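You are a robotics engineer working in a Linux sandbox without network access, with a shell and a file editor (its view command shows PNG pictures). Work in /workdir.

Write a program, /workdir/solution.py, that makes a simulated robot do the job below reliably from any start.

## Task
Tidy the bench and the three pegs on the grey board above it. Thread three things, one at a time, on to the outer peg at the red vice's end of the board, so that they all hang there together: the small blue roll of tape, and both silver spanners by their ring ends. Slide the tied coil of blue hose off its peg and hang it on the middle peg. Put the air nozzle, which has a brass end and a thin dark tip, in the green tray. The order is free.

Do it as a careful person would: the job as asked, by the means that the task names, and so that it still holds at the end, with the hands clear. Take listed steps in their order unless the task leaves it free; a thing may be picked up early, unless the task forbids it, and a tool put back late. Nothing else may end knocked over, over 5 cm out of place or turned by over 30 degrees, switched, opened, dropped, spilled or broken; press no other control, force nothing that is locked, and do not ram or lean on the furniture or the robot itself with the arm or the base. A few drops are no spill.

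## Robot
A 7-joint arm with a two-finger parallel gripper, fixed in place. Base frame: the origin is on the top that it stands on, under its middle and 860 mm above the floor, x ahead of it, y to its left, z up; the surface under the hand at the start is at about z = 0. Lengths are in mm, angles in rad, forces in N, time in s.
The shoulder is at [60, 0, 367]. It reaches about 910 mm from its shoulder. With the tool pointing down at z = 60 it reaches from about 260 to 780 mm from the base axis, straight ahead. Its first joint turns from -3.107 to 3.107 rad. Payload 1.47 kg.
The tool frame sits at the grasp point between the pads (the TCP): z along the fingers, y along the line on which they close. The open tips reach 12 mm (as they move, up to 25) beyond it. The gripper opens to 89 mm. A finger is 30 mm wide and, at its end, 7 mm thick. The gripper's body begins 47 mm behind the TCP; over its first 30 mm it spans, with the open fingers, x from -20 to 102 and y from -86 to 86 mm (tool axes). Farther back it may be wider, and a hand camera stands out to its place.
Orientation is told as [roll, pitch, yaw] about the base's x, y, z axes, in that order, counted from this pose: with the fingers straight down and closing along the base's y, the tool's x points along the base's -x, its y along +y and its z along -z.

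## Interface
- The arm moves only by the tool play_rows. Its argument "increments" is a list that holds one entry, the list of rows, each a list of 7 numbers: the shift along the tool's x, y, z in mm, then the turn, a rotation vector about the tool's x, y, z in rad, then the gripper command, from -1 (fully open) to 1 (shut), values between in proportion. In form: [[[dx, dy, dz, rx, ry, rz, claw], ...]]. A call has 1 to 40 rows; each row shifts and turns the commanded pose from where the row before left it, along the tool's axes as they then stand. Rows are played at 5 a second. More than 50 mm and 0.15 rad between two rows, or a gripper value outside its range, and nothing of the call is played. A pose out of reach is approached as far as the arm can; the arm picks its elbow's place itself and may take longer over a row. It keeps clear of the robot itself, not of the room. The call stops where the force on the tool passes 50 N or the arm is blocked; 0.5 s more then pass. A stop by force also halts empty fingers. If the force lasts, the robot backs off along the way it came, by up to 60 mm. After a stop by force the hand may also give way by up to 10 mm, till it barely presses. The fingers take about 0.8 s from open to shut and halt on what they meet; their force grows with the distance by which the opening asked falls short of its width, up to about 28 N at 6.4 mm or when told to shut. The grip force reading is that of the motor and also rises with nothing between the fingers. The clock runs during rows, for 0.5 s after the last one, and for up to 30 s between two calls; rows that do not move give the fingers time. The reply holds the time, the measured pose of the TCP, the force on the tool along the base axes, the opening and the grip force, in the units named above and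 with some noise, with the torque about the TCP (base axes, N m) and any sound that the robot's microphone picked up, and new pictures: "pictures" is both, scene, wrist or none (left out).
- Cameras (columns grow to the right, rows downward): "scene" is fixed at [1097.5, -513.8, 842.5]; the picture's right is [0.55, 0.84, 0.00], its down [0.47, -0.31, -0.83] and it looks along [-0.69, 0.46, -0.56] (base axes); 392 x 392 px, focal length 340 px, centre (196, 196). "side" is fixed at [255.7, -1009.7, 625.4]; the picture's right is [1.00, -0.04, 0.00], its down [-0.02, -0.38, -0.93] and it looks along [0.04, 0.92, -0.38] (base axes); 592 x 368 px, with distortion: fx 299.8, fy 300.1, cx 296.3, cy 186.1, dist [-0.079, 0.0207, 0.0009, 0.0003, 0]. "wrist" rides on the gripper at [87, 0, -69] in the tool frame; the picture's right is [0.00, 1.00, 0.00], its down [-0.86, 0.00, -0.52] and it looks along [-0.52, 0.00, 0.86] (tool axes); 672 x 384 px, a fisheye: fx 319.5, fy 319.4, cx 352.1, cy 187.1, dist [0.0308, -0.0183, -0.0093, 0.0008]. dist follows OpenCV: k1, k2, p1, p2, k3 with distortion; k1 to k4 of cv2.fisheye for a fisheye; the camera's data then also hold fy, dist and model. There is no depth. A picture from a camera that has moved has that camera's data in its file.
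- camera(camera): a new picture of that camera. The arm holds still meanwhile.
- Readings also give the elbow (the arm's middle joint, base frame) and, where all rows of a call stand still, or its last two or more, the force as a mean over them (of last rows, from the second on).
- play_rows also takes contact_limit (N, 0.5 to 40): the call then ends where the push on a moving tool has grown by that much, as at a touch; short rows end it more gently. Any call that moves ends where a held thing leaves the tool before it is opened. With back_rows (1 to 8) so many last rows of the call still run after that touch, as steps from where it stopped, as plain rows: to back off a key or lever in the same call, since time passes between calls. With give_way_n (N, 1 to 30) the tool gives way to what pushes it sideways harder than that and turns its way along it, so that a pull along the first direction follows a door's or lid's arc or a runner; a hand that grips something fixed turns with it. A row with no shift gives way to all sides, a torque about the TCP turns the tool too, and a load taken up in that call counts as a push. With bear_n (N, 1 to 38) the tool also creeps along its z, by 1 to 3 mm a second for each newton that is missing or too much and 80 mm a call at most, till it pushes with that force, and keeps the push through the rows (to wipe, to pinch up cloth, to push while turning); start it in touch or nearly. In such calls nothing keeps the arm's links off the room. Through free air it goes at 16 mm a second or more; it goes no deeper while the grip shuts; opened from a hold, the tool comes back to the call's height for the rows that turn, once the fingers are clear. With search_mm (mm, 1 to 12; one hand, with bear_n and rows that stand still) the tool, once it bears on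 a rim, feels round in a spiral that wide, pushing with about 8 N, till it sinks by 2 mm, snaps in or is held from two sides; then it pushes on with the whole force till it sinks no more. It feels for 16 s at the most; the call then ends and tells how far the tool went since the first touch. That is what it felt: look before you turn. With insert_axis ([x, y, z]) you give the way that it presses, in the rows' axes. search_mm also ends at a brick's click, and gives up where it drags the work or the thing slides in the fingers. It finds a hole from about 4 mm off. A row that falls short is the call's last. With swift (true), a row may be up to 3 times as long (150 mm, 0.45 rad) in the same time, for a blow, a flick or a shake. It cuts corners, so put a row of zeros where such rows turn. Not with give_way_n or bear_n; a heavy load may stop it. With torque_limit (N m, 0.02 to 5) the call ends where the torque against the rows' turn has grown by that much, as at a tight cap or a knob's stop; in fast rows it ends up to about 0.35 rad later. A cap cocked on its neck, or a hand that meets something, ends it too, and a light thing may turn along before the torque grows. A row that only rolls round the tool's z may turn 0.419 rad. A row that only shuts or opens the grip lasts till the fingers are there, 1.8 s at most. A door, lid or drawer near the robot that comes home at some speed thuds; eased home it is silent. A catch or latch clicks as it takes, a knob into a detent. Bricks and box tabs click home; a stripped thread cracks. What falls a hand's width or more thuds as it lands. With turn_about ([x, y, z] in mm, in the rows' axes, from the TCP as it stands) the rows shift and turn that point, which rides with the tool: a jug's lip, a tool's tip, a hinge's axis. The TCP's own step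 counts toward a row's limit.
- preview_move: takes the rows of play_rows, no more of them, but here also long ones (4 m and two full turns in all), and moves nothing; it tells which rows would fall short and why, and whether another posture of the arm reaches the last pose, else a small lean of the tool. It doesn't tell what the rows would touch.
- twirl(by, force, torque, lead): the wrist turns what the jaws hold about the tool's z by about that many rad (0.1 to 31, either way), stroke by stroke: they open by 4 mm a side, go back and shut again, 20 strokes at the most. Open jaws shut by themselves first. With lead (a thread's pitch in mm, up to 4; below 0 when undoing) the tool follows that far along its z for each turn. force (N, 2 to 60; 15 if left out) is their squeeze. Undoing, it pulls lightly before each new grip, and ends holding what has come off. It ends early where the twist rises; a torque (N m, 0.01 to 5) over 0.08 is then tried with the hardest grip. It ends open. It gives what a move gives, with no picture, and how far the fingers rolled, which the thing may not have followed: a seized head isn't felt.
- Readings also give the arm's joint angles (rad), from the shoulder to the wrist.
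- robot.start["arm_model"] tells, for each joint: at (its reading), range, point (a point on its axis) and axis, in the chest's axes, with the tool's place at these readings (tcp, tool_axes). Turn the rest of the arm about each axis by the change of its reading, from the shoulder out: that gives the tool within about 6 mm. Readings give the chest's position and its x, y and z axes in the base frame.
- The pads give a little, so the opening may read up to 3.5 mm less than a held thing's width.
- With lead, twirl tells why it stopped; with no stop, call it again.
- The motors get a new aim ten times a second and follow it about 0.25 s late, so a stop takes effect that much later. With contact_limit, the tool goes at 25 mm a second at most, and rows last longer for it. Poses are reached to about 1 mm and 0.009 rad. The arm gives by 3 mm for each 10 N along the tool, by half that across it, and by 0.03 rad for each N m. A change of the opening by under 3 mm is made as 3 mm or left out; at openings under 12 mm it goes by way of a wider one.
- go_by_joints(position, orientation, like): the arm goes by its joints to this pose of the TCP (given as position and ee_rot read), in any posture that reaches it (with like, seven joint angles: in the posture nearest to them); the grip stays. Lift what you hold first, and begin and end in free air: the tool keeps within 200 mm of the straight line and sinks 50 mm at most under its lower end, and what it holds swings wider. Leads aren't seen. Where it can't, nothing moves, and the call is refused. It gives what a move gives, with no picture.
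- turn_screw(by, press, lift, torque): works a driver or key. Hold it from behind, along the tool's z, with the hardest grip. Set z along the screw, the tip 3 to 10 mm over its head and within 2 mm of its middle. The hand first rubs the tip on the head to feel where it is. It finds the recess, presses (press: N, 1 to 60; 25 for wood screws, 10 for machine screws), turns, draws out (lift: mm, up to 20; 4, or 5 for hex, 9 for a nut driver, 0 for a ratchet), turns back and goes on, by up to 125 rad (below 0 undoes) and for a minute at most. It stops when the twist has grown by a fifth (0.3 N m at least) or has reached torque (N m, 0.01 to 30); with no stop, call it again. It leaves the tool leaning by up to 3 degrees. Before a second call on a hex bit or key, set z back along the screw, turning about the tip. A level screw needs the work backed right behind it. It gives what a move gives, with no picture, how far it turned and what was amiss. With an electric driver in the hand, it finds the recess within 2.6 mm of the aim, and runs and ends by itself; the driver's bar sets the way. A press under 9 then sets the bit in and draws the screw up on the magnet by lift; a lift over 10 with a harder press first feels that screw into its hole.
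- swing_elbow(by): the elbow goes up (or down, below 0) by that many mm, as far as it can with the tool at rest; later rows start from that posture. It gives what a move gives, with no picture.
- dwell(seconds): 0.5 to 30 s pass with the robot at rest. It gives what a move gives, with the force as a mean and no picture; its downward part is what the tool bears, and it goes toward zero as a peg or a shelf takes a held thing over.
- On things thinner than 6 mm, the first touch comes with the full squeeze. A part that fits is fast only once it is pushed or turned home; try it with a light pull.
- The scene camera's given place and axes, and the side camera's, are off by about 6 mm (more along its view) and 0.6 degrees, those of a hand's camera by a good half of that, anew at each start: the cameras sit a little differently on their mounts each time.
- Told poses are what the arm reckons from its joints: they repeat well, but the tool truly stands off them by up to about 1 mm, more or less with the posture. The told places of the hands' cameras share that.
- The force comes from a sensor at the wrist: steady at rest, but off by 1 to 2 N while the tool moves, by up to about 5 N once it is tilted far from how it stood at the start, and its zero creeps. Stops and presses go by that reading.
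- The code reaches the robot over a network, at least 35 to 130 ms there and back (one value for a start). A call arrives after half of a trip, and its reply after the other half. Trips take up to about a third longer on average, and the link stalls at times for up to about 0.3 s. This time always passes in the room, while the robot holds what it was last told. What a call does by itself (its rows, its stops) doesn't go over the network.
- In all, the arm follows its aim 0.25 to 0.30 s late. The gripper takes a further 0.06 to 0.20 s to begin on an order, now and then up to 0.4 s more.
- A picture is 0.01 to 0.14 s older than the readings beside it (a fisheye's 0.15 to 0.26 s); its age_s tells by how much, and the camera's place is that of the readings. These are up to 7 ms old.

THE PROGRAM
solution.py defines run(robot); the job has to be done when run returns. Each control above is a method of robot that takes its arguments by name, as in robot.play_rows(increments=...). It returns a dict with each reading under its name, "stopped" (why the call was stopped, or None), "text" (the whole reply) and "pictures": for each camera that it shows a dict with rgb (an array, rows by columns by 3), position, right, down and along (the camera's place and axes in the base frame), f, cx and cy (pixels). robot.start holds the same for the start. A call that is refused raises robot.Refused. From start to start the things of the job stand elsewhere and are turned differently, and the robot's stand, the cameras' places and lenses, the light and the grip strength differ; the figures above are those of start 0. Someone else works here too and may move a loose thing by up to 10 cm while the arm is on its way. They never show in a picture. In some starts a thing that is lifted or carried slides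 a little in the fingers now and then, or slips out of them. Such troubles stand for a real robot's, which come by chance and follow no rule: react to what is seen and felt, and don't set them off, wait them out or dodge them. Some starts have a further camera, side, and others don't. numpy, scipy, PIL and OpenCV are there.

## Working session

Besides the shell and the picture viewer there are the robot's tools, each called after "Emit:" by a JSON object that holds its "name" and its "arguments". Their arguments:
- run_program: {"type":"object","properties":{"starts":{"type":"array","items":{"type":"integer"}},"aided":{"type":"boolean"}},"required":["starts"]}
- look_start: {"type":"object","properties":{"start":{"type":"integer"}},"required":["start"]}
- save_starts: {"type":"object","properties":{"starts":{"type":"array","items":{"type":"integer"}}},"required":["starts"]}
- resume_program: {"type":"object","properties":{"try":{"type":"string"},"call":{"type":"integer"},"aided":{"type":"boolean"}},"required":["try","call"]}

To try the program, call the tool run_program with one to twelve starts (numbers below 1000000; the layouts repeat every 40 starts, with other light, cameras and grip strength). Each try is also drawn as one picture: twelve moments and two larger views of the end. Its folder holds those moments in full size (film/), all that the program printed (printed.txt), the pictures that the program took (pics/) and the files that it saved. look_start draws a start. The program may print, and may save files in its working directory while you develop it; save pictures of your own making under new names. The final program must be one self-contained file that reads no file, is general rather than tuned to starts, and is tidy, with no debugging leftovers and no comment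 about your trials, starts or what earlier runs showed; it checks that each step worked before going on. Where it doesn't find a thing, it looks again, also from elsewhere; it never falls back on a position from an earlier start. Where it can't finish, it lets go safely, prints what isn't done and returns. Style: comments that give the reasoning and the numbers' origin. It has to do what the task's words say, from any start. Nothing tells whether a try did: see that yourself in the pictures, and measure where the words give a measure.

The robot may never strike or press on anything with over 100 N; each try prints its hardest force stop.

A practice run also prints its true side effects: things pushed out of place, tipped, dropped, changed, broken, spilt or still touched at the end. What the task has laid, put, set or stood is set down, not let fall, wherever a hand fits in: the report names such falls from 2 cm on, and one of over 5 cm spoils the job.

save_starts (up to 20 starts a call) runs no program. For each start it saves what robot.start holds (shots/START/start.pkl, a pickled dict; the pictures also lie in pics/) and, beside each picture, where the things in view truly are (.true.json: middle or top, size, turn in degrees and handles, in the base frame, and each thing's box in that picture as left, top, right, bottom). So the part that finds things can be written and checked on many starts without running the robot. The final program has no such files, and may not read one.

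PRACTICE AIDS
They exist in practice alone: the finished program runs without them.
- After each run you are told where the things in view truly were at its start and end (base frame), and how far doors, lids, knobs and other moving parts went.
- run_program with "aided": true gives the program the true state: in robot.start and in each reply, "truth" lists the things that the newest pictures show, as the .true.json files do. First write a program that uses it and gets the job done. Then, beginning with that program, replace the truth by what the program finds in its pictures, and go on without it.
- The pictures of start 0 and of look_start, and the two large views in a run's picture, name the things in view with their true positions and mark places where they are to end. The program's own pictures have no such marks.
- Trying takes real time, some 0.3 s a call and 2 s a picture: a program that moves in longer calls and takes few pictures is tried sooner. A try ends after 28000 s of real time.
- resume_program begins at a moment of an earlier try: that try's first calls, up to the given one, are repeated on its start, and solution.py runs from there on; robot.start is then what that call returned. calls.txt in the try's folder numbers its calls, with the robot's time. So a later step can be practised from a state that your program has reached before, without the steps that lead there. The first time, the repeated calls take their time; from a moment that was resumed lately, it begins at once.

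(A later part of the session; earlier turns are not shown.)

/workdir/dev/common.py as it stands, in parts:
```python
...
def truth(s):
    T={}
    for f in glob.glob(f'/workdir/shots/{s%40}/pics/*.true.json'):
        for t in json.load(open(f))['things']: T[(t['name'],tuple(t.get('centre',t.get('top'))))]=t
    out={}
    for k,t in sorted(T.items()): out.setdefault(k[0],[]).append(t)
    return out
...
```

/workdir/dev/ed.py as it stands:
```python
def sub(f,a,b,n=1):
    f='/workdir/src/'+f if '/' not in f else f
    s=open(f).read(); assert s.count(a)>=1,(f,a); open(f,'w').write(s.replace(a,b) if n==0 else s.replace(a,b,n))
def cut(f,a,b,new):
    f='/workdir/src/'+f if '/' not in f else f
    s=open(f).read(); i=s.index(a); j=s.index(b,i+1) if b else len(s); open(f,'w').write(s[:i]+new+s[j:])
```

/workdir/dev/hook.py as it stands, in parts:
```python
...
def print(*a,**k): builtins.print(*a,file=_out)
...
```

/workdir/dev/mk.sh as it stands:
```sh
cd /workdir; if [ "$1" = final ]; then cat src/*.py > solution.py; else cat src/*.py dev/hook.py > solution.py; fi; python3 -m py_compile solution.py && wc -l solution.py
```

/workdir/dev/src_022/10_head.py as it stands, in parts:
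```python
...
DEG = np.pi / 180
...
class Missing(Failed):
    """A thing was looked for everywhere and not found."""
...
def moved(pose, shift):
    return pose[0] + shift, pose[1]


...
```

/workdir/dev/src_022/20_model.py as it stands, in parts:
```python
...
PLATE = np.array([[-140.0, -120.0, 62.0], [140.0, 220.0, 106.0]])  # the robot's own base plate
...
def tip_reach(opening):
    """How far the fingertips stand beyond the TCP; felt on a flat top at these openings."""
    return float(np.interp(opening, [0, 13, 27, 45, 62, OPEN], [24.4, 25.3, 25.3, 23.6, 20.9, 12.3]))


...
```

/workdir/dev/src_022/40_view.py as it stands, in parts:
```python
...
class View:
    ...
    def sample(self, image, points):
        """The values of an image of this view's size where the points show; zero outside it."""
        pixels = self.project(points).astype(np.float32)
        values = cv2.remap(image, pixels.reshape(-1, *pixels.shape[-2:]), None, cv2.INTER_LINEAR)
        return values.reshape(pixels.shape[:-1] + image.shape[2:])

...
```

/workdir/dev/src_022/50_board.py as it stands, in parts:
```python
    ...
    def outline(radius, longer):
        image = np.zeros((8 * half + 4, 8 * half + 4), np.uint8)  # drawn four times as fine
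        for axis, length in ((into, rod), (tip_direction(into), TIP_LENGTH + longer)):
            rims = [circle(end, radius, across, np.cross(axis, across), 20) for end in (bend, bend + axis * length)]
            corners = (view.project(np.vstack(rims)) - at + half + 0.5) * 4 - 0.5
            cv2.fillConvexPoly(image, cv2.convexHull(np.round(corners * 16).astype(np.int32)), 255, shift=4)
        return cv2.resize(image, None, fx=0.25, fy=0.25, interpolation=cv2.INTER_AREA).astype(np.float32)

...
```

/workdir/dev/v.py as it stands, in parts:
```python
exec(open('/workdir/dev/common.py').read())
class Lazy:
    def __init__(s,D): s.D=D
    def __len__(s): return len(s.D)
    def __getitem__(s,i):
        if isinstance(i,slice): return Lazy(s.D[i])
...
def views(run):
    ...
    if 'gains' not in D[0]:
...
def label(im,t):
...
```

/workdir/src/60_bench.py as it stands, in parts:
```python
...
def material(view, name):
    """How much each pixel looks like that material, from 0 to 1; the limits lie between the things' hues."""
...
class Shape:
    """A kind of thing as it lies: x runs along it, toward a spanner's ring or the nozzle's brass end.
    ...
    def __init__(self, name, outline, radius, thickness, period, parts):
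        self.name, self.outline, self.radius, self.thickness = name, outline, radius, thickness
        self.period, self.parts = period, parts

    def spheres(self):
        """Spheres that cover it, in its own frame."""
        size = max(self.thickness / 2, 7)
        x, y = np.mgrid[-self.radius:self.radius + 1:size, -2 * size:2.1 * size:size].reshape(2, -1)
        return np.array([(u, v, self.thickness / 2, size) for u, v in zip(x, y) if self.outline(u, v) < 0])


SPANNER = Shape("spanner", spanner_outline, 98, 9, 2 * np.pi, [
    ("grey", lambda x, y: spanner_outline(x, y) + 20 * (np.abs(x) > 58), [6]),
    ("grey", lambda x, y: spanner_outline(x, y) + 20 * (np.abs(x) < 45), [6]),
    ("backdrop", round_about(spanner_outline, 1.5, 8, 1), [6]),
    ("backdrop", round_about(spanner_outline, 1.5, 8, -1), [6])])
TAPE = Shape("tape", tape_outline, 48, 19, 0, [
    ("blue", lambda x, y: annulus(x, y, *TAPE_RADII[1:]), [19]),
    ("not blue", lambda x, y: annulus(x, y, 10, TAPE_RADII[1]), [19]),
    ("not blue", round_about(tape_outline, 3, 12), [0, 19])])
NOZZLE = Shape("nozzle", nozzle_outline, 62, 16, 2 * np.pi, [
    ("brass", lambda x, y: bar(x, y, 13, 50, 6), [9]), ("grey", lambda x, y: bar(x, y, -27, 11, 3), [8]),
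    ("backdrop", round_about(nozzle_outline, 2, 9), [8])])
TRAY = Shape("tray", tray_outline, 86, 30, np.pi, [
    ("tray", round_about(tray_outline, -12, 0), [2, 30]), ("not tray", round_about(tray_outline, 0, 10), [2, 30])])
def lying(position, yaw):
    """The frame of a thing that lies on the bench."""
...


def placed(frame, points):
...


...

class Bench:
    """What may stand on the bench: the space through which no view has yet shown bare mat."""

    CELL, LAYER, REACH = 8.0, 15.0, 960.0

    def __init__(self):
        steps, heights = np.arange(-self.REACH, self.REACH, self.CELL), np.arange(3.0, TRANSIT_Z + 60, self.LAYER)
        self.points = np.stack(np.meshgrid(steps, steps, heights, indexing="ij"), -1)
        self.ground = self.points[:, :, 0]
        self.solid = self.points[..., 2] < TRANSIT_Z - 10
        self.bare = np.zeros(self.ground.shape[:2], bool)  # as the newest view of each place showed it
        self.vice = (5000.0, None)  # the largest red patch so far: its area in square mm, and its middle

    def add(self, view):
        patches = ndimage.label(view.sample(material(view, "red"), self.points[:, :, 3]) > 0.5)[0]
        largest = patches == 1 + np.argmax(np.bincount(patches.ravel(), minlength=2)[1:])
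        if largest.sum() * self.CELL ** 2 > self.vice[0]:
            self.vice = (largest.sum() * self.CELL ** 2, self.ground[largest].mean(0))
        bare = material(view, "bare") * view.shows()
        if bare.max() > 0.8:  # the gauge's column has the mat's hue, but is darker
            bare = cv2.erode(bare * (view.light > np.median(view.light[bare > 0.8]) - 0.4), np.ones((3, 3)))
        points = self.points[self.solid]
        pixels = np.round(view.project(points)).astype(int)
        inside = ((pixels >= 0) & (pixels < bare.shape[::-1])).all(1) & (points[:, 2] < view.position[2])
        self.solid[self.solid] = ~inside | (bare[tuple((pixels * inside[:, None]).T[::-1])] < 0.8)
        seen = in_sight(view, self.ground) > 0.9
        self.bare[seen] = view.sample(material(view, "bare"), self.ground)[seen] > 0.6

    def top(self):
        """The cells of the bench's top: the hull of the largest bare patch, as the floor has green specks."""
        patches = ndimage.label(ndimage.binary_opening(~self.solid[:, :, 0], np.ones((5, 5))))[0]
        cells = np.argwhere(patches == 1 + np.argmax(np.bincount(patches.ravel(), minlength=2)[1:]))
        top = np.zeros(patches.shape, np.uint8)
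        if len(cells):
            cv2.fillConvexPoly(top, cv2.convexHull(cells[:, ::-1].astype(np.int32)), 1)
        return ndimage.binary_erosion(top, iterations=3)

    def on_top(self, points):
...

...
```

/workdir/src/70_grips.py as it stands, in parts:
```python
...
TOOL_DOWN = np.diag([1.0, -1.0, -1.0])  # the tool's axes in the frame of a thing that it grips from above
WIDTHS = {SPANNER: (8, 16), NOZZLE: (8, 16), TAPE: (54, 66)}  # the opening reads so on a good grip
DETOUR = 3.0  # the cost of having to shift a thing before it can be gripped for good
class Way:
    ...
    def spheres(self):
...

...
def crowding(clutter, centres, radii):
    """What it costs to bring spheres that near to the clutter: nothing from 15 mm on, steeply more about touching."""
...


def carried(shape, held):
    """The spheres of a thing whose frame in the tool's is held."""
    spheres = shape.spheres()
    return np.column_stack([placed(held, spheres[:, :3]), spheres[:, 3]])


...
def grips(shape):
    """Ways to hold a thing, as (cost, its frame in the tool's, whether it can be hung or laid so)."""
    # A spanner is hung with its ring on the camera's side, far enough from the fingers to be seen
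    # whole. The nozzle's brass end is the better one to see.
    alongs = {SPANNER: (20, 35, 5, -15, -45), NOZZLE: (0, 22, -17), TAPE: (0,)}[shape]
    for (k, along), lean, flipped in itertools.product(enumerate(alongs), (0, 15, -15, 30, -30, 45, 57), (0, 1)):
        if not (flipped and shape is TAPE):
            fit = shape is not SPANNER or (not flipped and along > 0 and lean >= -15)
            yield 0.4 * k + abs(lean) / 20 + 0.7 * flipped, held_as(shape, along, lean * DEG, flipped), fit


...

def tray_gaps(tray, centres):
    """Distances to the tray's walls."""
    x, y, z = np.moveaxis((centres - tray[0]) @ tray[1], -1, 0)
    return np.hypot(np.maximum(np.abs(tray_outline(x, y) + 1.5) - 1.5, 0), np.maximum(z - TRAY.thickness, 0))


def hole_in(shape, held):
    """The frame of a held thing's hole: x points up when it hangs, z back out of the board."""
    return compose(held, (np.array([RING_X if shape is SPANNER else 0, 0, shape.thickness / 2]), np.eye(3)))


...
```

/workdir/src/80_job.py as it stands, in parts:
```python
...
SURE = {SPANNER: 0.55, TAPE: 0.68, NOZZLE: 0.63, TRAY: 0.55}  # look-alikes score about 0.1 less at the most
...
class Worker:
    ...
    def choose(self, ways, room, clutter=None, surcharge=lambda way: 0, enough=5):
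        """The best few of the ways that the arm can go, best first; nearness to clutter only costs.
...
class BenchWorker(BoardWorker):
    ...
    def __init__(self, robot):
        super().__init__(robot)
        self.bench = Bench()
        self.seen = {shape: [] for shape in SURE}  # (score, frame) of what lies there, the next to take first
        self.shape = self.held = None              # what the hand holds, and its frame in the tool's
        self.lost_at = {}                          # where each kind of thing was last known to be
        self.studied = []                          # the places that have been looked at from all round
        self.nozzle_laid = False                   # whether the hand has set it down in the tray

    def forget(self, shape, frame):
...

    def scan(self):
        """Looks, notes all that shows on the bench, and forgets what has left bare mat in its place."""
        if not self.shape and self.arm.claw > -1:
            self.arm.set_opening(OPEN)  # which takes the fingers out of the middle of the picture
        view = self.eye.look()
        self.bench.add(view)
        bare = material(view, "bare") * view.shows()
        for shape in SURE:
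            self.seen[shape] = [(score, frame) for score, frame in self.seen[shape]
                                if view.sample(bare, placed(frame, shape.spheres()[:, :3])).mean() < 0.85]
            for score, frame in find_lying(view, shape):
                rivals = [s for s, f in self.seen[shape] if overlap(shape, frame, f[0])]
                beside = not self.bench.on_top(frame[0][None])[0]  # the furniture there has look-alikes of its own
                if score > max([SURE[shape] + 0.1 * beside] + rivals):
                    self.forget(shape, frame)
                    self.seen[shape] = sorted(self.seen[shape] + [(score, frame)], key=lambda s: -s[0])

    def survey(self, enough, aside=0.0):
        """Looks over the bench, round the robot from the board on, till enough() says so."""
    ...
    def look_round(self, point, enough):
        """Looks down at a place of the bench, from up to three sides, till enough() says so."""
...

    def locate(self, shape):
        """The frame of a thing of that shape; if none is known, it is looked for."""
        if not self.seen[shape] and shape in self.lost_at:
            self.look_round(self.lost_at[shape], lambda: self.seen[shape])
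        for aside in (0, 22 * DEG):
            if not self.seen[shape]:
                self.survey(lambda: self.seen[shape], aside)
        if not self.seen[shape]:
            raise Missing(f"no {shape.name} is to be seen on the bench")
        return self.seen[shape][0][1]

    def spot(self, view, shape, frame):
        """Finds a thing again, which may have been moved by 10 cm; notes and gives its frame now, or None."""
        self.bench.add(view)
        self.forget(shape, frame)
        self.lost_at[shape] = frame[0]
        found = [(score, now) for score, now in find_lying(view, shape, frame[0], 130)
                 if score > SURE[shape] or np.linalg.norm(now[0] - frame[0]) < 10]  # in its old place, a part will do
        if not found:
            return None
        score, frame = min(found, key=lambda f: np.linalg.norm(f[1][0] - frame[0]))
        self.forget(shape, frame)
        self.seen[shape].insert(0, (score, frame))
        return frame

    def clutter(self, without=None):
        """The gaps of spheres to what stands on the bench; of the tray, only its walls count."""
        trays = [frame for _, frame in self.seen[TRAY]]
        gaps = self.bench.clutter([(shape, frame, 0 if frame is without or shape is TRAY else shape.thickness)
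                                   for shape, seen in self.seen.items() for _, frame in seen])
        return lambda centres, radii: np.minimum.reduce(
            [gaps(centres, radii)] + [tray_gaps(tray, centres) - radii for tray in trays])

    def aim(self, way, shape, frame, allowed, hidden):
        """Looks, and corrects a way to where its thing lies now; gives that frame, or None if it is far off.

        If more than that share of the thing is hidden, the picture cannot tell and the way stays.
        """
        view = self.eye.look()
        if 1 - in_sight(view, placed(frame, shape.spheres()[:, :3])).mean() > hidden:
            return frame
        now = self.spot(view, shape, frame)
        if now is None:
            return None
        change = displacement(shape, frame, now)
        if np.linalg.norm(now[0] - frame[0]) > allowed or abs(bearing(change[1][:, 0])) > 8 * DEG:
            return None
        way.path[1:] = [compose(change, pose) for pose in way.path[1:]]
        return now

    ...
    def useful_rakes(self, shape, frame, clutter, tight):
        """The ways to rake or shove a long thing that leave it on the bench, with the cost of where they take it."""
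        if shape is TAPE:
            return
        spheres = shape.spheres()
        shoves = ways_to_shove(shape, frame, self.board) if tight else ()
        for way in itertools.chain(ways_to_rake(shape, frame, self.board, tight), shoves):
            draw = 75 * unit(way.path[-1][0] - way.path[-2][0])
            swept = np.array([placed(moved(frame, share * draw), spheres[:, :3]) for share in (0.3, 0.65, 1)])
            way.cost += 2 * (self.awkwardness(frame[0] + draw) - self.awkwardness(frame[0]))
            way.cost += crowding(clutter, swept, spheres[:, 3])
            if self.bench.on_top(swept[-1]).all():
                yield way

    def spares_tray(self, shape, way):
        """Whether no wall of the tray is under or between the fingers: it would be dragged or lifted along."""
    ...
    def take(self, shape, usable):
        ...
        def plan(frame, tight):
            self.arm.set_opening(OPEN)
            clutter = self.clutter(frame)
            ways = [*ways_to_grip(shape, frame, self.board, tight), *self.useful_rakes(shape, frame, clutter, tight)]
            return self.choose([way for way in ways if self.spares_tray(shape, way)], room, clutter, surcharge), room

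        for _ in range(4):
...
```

View /workdir/dev/a.png

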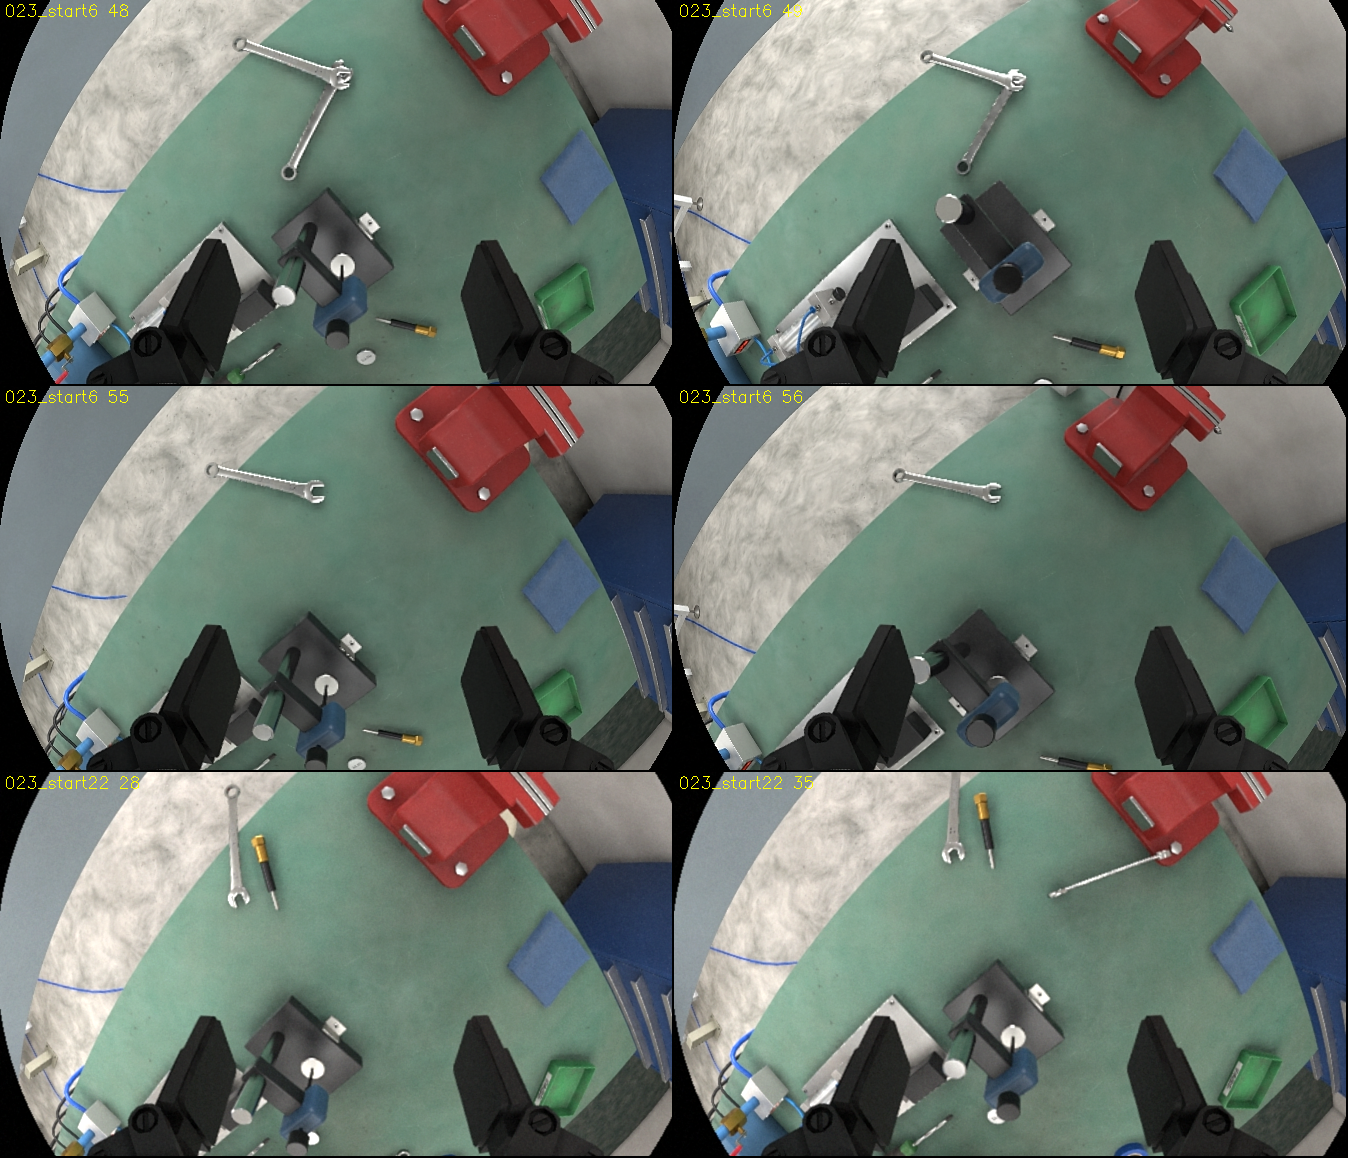

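```bash
cd /workdir && cut -c1-165 runs/023_start2/log.txt | sed -n '/^ 3[4-9][0-9]/,$p' | grep -v 'stop:\|> take\|fit_ring' | head -64; python3 dev/v.py 023_start2 | tr ' ' '\n' | tail -34 | tr '\n' ' '
```

```text
 353.3  round [470.3 481.9 453. ] {'spanner': ['0.94 [352.8 474.    0. ]/-173'], 'tape': ['0.86 [317.6 -81.1   0. ]/0'], 'nozzle': ['0.96 [515.4 453.9   0. ]/-125'],
 367.8   begin() = Way(6.9 cr0.4 end=[397.4 479.8  26.2] z=[   0.    0. -100.] x167 n=3 unfit) 
 368.6   spot spanner [352.8 474.    0. ]/-173 -> [354.1 474.6   0. ]/-173 0.89
 382.3   spot spanner [354.1 474.6   0. ]/-173 -> [354.  475.2   0. ]/-172 0.85
 389.1   settle([[398.6 481.2  26.2]/168] 2.53) = 0.30 
 393.2  ! take(spanner ) Failed('the fingers stand 19 mm apart, so they have not got the spanner')
 393.2  > recover()
 412.0   begin() = Way(4.9 cr0.9 end=[398.6 481.2  26.2] z=[   0.    0. -100.] x-172 n=3 unfit) 
 412.8   spot spanner [354.  475.2   0. ]/-172 -> [354.8 486.4   0. ]/172 0.82
 430.0   begin() = Way(6.3 cr0.0 end=[400.1 480.   29.3] z=[-26.   4. -97.] x-8 n=3 unfit) 
 430.8   spot spanner [354.8 486.4   0. ]/172 -> [354.2 486.2   0. ]/172 0.89
 446.1   spot spanner [354.2 486.2   0. ]/172 -> [353.8 487.    0. ]/172 0.84
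 453.1   settle([[399.1 480.5  29.3]/-8] 1.39) = 0.04 
 455.9  ! take(spanner ) Failed('the fingers stand 18 mm apart, so they have not got the spanner')
 455.9  > recover()
 477.4   begin() = Way(6.0 cr0.7 end=[369.4 484.8  29.3] z=[-26.   4. -97.] x-8 n=3 unfit) 
 478.2   spot spanner [353.8 487.    0. ]/172 -> [353.8 486.9   0. ]/172 0.92
 492.8   spot spanner [353.8 486.9   0. ]/172 -> [353.8 487.6   0. ]/172 0.86
 500.0   settle([[369.4 485.5  29.3]/-8] 1.39) = 0.04 
 506.8   grip spanner False w 14.1 moved [0. 0. 0.] [0. 0. 0.]
 511.2   > lay_aside()
 514.7    begin() = Way(0.0 cr0.0 end=[491.1 148.9  29.3] z=[-18.  18. -97.] x-45 n=3) 
 531.1    settle([[491.1 148.9  29.3]/-45]) = 0.95 
 552.2   begin() = Way(0.0 cr0.0 end=[465.9 174.1  26.2] z=[   0.    0. -100.] x135 n=3) 
 553.0   spot spanner [480. 160.   0.]/135 -> [481.2 158.4   0. ]/136 0.94
 565.4   spot spanner [481.2 158.4   0. ]/136 -> [482.2 158.3   0. ]/136 0.92
 571.8   settle([[467.8 172.2  26.2]/136] 1.40) = 0.07 
 579.5   grip spanner True w 13.2 moved [-0.2  0.4  0. ] [0. 0. 0.]
 582.8  ! take(spanner ) Failed('stopped in row 14: the held thing left the tool; the commanded pose is now the measured one')
 582.8  > recover()
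 595.9   round [467. 174. 294.] {'spanner': ['0.91 [479.1 164.9   0. ]/133'], 'tape': ['0.86 [317.6 -81.1   0. ]/0'], 'nozzle': ['0.96 [515.4 453.9   0. ]/-125'], 't
 609.4   begin() = Way(0.0 cr0.0 end=[465.5 179.5  26.2] z=[   0.    0. -100.] x133 n=3) 
 610.2   spot spanner [479.1 164.9   0. ]/133 -> [479.5 164.9   0. ]/133 0.92
 622.9   spot spanner [479.5 164.9   0. ]/133 -> [480.6 164.7   0. ]/133 0.90
 629.0   settle([[466.9 179.2  26.2]/133] 1.40) = -0.13 
 636.0   grip spanner True w 13.2 moved [1.2 0.2 0. ] [0. 0. 0.]
 647.4  ! begin() Failed('the held thing left the tool; the commanded pose is now the measured one')
 647.4  > recover()
 660.1   round [527.7 344.9 498.3] {'spanner': ['0.93 [466.9 495.5   0. ]/-128'], 'tape': ['0.86 [317.6 -81.1   0. ]/0'], 'nozzle': ['0.93 [492.  474.4   0. ]/-134']
 676.3   begin() = Way(0.3 cr0.0 end=[454.5 479.8  26.2] z=[   0.    0. -100.] x-128 n=3) 
 677.1   spot spanner [466.9 495.5   0. ]/-128 -> [467.5 496.7   0. ]/-128 0.93
 690.4   spot spanner [467.5 496.7   0. ]/-128 -> [468.2 496.9   0. ]/-128 0.91
 696.7   settle([[456.  481.1  26.2]/-128] 1.40) = 5.97 
 700.4  ! take(spanner ) Failed('the fingers stand 0 mm apart, so they have not got the spanner')
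 700.4  > recover()
 719.4   begin() = Way(2.7 cr0.0 end=[446.8 469.3  26.2] z=[   0.    0. -100.] x-108 n=3) 
 720.2   spot spanner [468.2 496.9   0. ]/-128 -> [467.6 496.9   0. ]/-128 0.93
 733.5   spot spanner [467.6 496.9   0. ]/-128 -> [468.1 497.6   0. ]/-128 0.85
 737.6   settle([[446.6 469.9  26.2]/-108] 2.53) = 14.10 
 737.6  ! take(spanner ) Failed('the fingers came down on something beside the spanner')
 737.6  > recover()
 764.6   begin() = Way(5.2 cr0.0 end=[446.2 469.3  29.3] z=[ 16.  20. -97.] x52 n=3 unfit) 
 765.4   spot spanner [468.1 497.6   0. ]/-128 -> [466.6 496.    0. ]/-128 0.84
 778.5   spot spanner [466.6 496.    0. ]/-128 -> [466.1 495.1   0. ]/-127 0.88
 784.3   settle([[444.4 466.7  29.3]/53] 1.39) = 3.04 
 787.3  ! take(spanner ) Failed('the fingers stand 0 mm apart, so they have not got the spanner')
 787.3  > recover()
 814.4   begin() = Way(3.1 cr0.0 end=[463.1 491.1  26.2] z=[   0.    0. -100.] x-107 n=3) 
 815.2   spot spanner [466.1 495.1   0. ]/-127 -> [477.2 491.3   0. ]/-123 0.87
 819.2   begin() = Way(3.1 cr0.0 end=[474.5 487.1  26.2] z=[   0.    0. -100.] x-103 n=3) 
 820.0   spot spanner [477.2 491.3   0. ]/-123 -> [477.2 491.3   0. ]/-123 0.87
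 833.2   spot spanner [477.2 491.3   0. ]/-123 -> [477.2 491.3   0. ]/-123 0.87
 838.0   settle([[474.5 487.1  26.2]/-103] 2.53) = 12.40 
 838.0  ! take(spanner ) Failed('the fingers came down on something beside the spanner')
23:@249 24:@269 25:@278 26:@287 27:take@297 28:take@309 29:take@322 30:@338 31:@353 32:take@369 33:take@382 34:take@413 35:take@431 36:take@446 37:take@478 38:take@493 39:take@507 40:take@553 41:take@565 42:take@580 43:recover@596 44:take@610 45:take@623 46:take@636 47:recover@660 48:take@677 49:take@690 50:take@720 51:take@734 52:take@765 53:take@778 54:take@815 55:take@820 56:take@833 
```

```bash
cd /workdir && python3 dev/v.py 023_start2 2 0.85 33 39 49 54
```

```text
(no output)
```

View /workdir/dev/a.png

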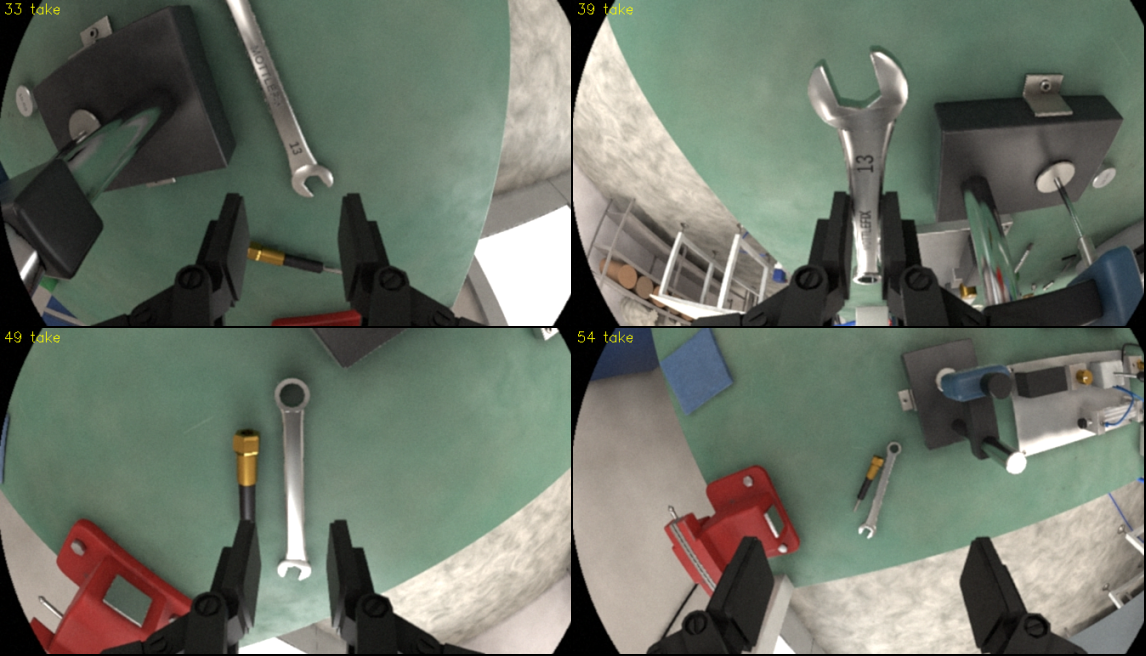

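```bash
cd /workdir && cat > dev/e.py <<'E'
exec(open('/workdir/dev/ed.py').read())
sub('70_grips.py','{SPANNER: (20, 35, 5, -15, -45)','{SPANNER: (20, 35, 5, -15, -36)')
sub('70_grips.py','WIDTHS = {SPANNER: (8, 16)','WIDTHS = {SPANNER: (8, 17)')
cut('70_grips.py','def tray_gaps(','def hole_in(','''def gaps_to(shape, frame, centres):
    """Distances to a lying thing; of the tray, only its walls count, which are 3 thick."""
    x, y, z = np.moveaxis((centres - frame[0]) @ frame[1], -1, 0)
    aside = np.abs(shape.outline(x, y) + 1.5) - 1.5 if shape is TRAY else shape.outline(x, y)
    return np.hypot(np.maximum(aside, 0), np.maximum(z - shape.thickness, 0))


''')
sub('80_job.py','tray_gaps(tray, centres)','gaps_to(TRAY, tray, centres)',0)
cut('80_job.py','    def clutter(self, without=None):','    def aim(','''    def clutter(self, without=None):
        """The gaps of spheres to what stands on the bench, but for the thing that lies in that frame."""
        known = [(shape, frame) for shape, seen in self.seen.items() for _, frame in seen]
        unknown = self.bench.clutter(known)
        return lambda centres, radii: np.minimum.reduce(
            [unknown(centres)] + [gaps_to(*thing, centres) for thing in known if thing[1] is not without]) - radii

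''')
sub('60_bench.py','''        self.vice = (5000.0''','''        self.inland = np.zeros(self.ground.shape[:2])      # how far each place lies within the bench's edge
        self.vice = (5000.0''')
cut('60_bench.py','''
    def top(self):''',None,'''        self.find_edge()

    def find_edge(self):
        """The bench's top is the hull of the largest bare patch, as the floor has green specks too."""
        cells = np.argwhere(largest_patch(ndimage.binary_opening(~self.solid[:, :, 0], np.ones((5, 5)))))
        top = np.zeros(self.inland.shape, np.uint8)
        if len(cells):
            cv2.fillConvexPoly(top, cv2.convexHull(cells[:, ::-1].astype(np.int32)), 1)
        self.inland = ndimage.distance_transform_edt(top, self.CELL)

    def cells(self, points):
        indices = np.round((points - self.ground[0, 0])[..., :2] / self.CELL).astype(int)
        return tuple(np.moveaxis(np.clip(indices, 0, len(self.ground) - 1), -1, 0))

    def from_edge(self, points):
        return self.inland[self.cells(points)]

    def was_bare(self, shape, frame):
        """Whether bare mat has shown where a thing lies now, so that it must have come there since."""
        return self.solid[:, :, 0][self.cells(shape.points(frame))].mean() < 0.55

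    def open_top(self):
        """The cells of the top but for its rim and what the robot's plate covers."""
        xy = self.ground[..., :2]
        return (self.inland > 25) & ~((xy > PLATE[0, :2] - 25) & (xy < PLATE[1, :2] + 25)).all(-1)

    def clutter(self, known):
        """A function that gives the distances of points from all that may stand there, but for the known things."""
        solid = self.solid & (self.open_top() & self.solid[:, :, 0])[..., None]
        for shape, frame in known:
            if not self.was_bare(shape, frame):  # 14 mm round it is the fringe that it hid from the views
                solid[shape.outline(*np.moveaxis((self.ground - frame[0]) @ frame[1][:, :2], -1, 0)) < 14] = False
        # Space that was only ever seen against the floor floats; real things rise from the top.
        solid = ndimage.binary_propagation(solid & (self.points[..., 2] < self.LAYER), np.ones((3, 3, 3)), solid)
        solid = np.flip(np.logical_or.accumulate(np.flip(solid, 2), 2), 2)
        size = np.array([self.CELL, self.CELL, self.LAYER])
        solid[0, 0, 0] = True  # the distances need something to be counted from
        distance = ndimage.distance_transform_edt(~solid, size) - ndimage.distance_transform_edt(solid, size)
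        return lambda points: ndimage.map_coordinates(
            distance, np.moveaxis((points - self.points[0, 0, 0]) / size, -1, 0), order=1, mode="nearest")

    def free_places(self, radius):
        """Points of the bench with that much bare mat all round, or the roomiest that there are."""
        room = ndimage.distance_transform_edt(self.bare & self.open_top(), self.CELL)[::4, ::4]
        return self.ground[::4, ::4][room >= min(radius, 0.8 * room.max())]

''')
sub('60_bench.py','''        patches = ndimage.label(view.sample(material(view, "red"), self.points[:, :, 3]) > 0.5)[0]
        largest = patches == 1 + np.argmax(np.bincount(patches.ravel(), minlength=2)[1:])
        if largest.sum() * self.CELL ** 2 > self.vice[0]:
            self.vice = (largest.sum() * self.CELL ** 2, self.ground[largest].mean(0))
''','''        red = largest_patch(view.sample(material(view, "red"), self.points[:, :, 3]) > 0.5)
        if red.sum() * self.CELL ** 2 > self.vice[0]:
            self.vice = (red.sum() * self.CELL ** 2, self.ground[red].mean(0))
''')
sub('60_bench.py','''class Bench:''','''def largest_patch(mask):
    patches = ndimage.label(mask)[0]
    return patches == 1 + np.argmax(np.bincount(patches.ravel(), minlength=2)[1:])


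class Bench:''')
cut('60_bench.py','''        self.period, self.parts = period, parts
''','SPANNER = Shape(','''        self.period, self.parts = period, parts
        size = max(thickness / 2, 7)
        x, y = np.mgrid[-radius:radius + 1:size, -2 * size:2.1 * size:size].reshape(2, -1)
        self.spheres = np.array([(u, v, thickness / 2, size) for u, v in zip(x, y) if outline(u, v) < 0])

    def points(self, frame):
        """The centres of the spheres that cover it where it lies in that frame."""
        return placed(frame, self.spheres[:, :3])


''')
sub('70_grips.py','''    spheres = shape.spheres()
    return np.column_stack([placed(held, spheres[:, :3]), spheres[:, 3]])
''','''    return np.column_stack([shape.points(held), shape.spheres[:, 3]])
''')
sub('80_job.py','placed(frame, shape.spheres()[:, :3])','shape.points(frame)',0)
sub('80_job.py','''        spheres = shape.spheres()
        shoves''','''        inland = min(self.bench.from_edge(shape.points(frame)).mean(), 60)
        shoves''')
sub('80_job.py','''            swept = np.array([placed(moved(frame, share * draw), spheres[:, :3]) for share in (0.3, 0.65, 1)])
''','''            swept = np.array([shape.points(moved(frame, share * draw)) for share in (0.3, 0.65, 1)])
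''')
sub('80_job.py','''            way.cost += crowding(clutter, swept, spheres[:, 3])
            if self.bench.on_top(swept[-1]).all():
''','''            way.cost += crowding(clutter, swept, shape.spheres[:, 3])
            left = self.bench.from_edge(swept[-1])
            if left.min() > 25 or left.mean() > inland + 25 > 0 and inland < 60:  # or it juts over the edge as it is
''')
sub('80_job.py','''            if left.min() > 25 or left.mean() > inland + 25 > 0 and inland < 60:  # or it juts over the edge as it is
''','''            if left.min() > 25 or left.mean() > inland + 30:  # one that juts over the edge need only come further in
''')
sub('80_job.py','inland = min(self.bench.from_edge(shape.points(frame)).mean(), 60)','inland = self.bench.from_edge(shape.points(frame)).mean()')
sub('80_job.py','''                beside = not self.bench.on_top(frame[0][None])[0]  # the furniture there has look-alikes of its own
                if score > max([SURE[shape] + 0.1 * beside] + rivals):
                    self.forget(shape, frame)
                    self.seen[shape] = sorted(self.seen[shape] + [(score, frame)], key=lambda s: -s[0])
''','''                beside = not self.bench.from_edge(frame[0])  # the furniture there has look-alikes of its own
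                if score > max([SURE[shape] + 0.1 * beside] + rivals):
                    self.forget(shape, frame)
                    self.seen[shape] = sorted(self.seen[shape] + [(score, frame)], key=lambda s: -s[0])
                elif self.bench.was_bare(shape, frame):
                    self.glimpses[shape].append((score, frame))
''')
sub('80_job.py','''        self.shape = self.held = None              # what''','''        self.glimpses = {shape: [] for shape in SURE}  # the like for poor likenesses where the mat was bare before
        self.shape = self.held = None              # what''')
cut('80_job.py','    def locate(self, shape):','    def spot(','''    def locate(self, shape):
        """The frame of a thing of that shape; if none is known, it is looked for.

        One that has fallen may lie over the edge or partly on something, where it is a poor likeness of
        itself. That will do if nothing better turns up and two views show it in the same place.
        """
        self.glimpses[shape] = []
        if not self.seen[shape] and shape in self.lost_at:
            self.look_round(self.lost_at[shape], lambda: self.seen[shape])
        for aside in (0, 22 * DEG):
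            if not self.seen[shape]:
                self.survey(lambda: self.seen[shape], aside)
            pairs = itertools.combinations(sorted(self.glimpses[shape], key=lambda s: -s[0]), 2)
            twice = [a for a, b in pairs if np.linalg.norm(a[1][0] - b[1][0]) < 6]
            self.seen[shape] = self.seen[shape] or twice[:1]
        if not self.seen[shape]:
            raise Missing(f"no {shape.name} is to be seen on the bench")
        return self.seen[shape][0][1]

''')
sub('80_job.py','''            return self.choose([way for way in ways if self.spares_tray(shape, way)], room, clutter, surcharge), room
''','''            ways = [way for way in ways if self.spares_tray(shape, way)]
            for way in ways:  # the fingertips have to feel the bench, so they should not come down beyond its edge
                tips = placed(way.path[-2 if way.held is None else -1], [0, 0, tip_reach(way.opening)])
                way.cost += DETOUR * (not self.bench.from_edge(tips))
            return self.choose(ways, room, clutter, surcharge), room
''')
E
python3 dev/e.py; sh dev/mk.sh; grep -n 'on_top\|\.top()\|spheres()' src/*.py; cat > dev/t.py <<'E'
exec(open('/workdir/dev/v.py').read())
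import re
out={}
for f in sorted(glob.glob('runs/022_*/views.pkl'))[:12]:
    run=f.split('/')[1]; V=views(run); B=Bench(); s=int(run.split('start')[1]); n=0
    for i,d in enumerate(V.D):
        if d['time']<330 and ('survey' in d['tag'] or 'take' in d['tag'] and d['held'] is None): B.add(V[i]); n+=1
        if d['held'] is not None: break
    for k,ts in truth(s).items():
        sh={'spanner':SPANNER,'insulating tape':TAPE,'brass air nozzle':NOZZLE,'green pass tray':TRAY}.get(k)
        for t in ts if sh else ():
            fr=lying(t['centre'],t['yaw']*DEG+np.pi*(sh is SPANNER)); out.setdefault(k,[]).append(round(float(B.solid[:,:,0][B.cells(sh.points(fr))].mean()),2))
for k,v in out.items(): print(k,sorted(v))
E
python3 dev/t.py
```

```text
1955 solution.py
src/80_job.py:46:            centres, radii = way.spheres()
brass air nozzle [0.0, 0.0, 0.0, 0.5, 0.83, 0.92, 0.92, 0.92, 1.0, 1.0, 1.0, 1.0]
green pass tray [0.94, 0.94, 0.97, 0.97, 0.97, 1.0, 1.0, 1.0, 1.0, 1.0, 1.0, 1.0]
insulating tape [0.97, 0.97, 1.0, 1.0, 1.0, 1.0, 1.0, 1.0, 1.0, 1.0, 1.0, 1.0]
spanner [0.69, 0.81, 0.81, 0.83, 0.83, 0.86, 0.86, 0.88, 0.88, 0.9, 0.9, 0.93, 0.93, 0.93, 0.93, 0.93, 0.93, 0.95, 0.95, 0.95, 0.95, 0.95, 0.98, 1.0]
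```

```bash
cd /workdir && cat > dev/e.py <<'E'
exec(open('/workdir/dev/ed.py').read())
sub('60_bench.py','''            if not self.was_bare(shape, frame):  # 14 mm round it is the fringe that it hid from the views
                solid[shape.outline(*np.moveaxis((self.ground - frame[0]) @ frame[1][:, :2], -1, 0)) < 14] = False
''','''            fringe = 4 if self.was_bare(shape, frame) else 14  # what it hid from all views, if it always lay there
            solid[shape.outline(*np.moveaxis((self.ground - frame[0]) @ frame[1][:, :2], -1, 0)) < fringe] = False
''')
E
python3 dev/e.py; sh dev/mk.sh; python3 -m pyflakes solution.py 2>&1 | head
```

```text
1955 solution.py
python3.13: No module named pyflakes
```

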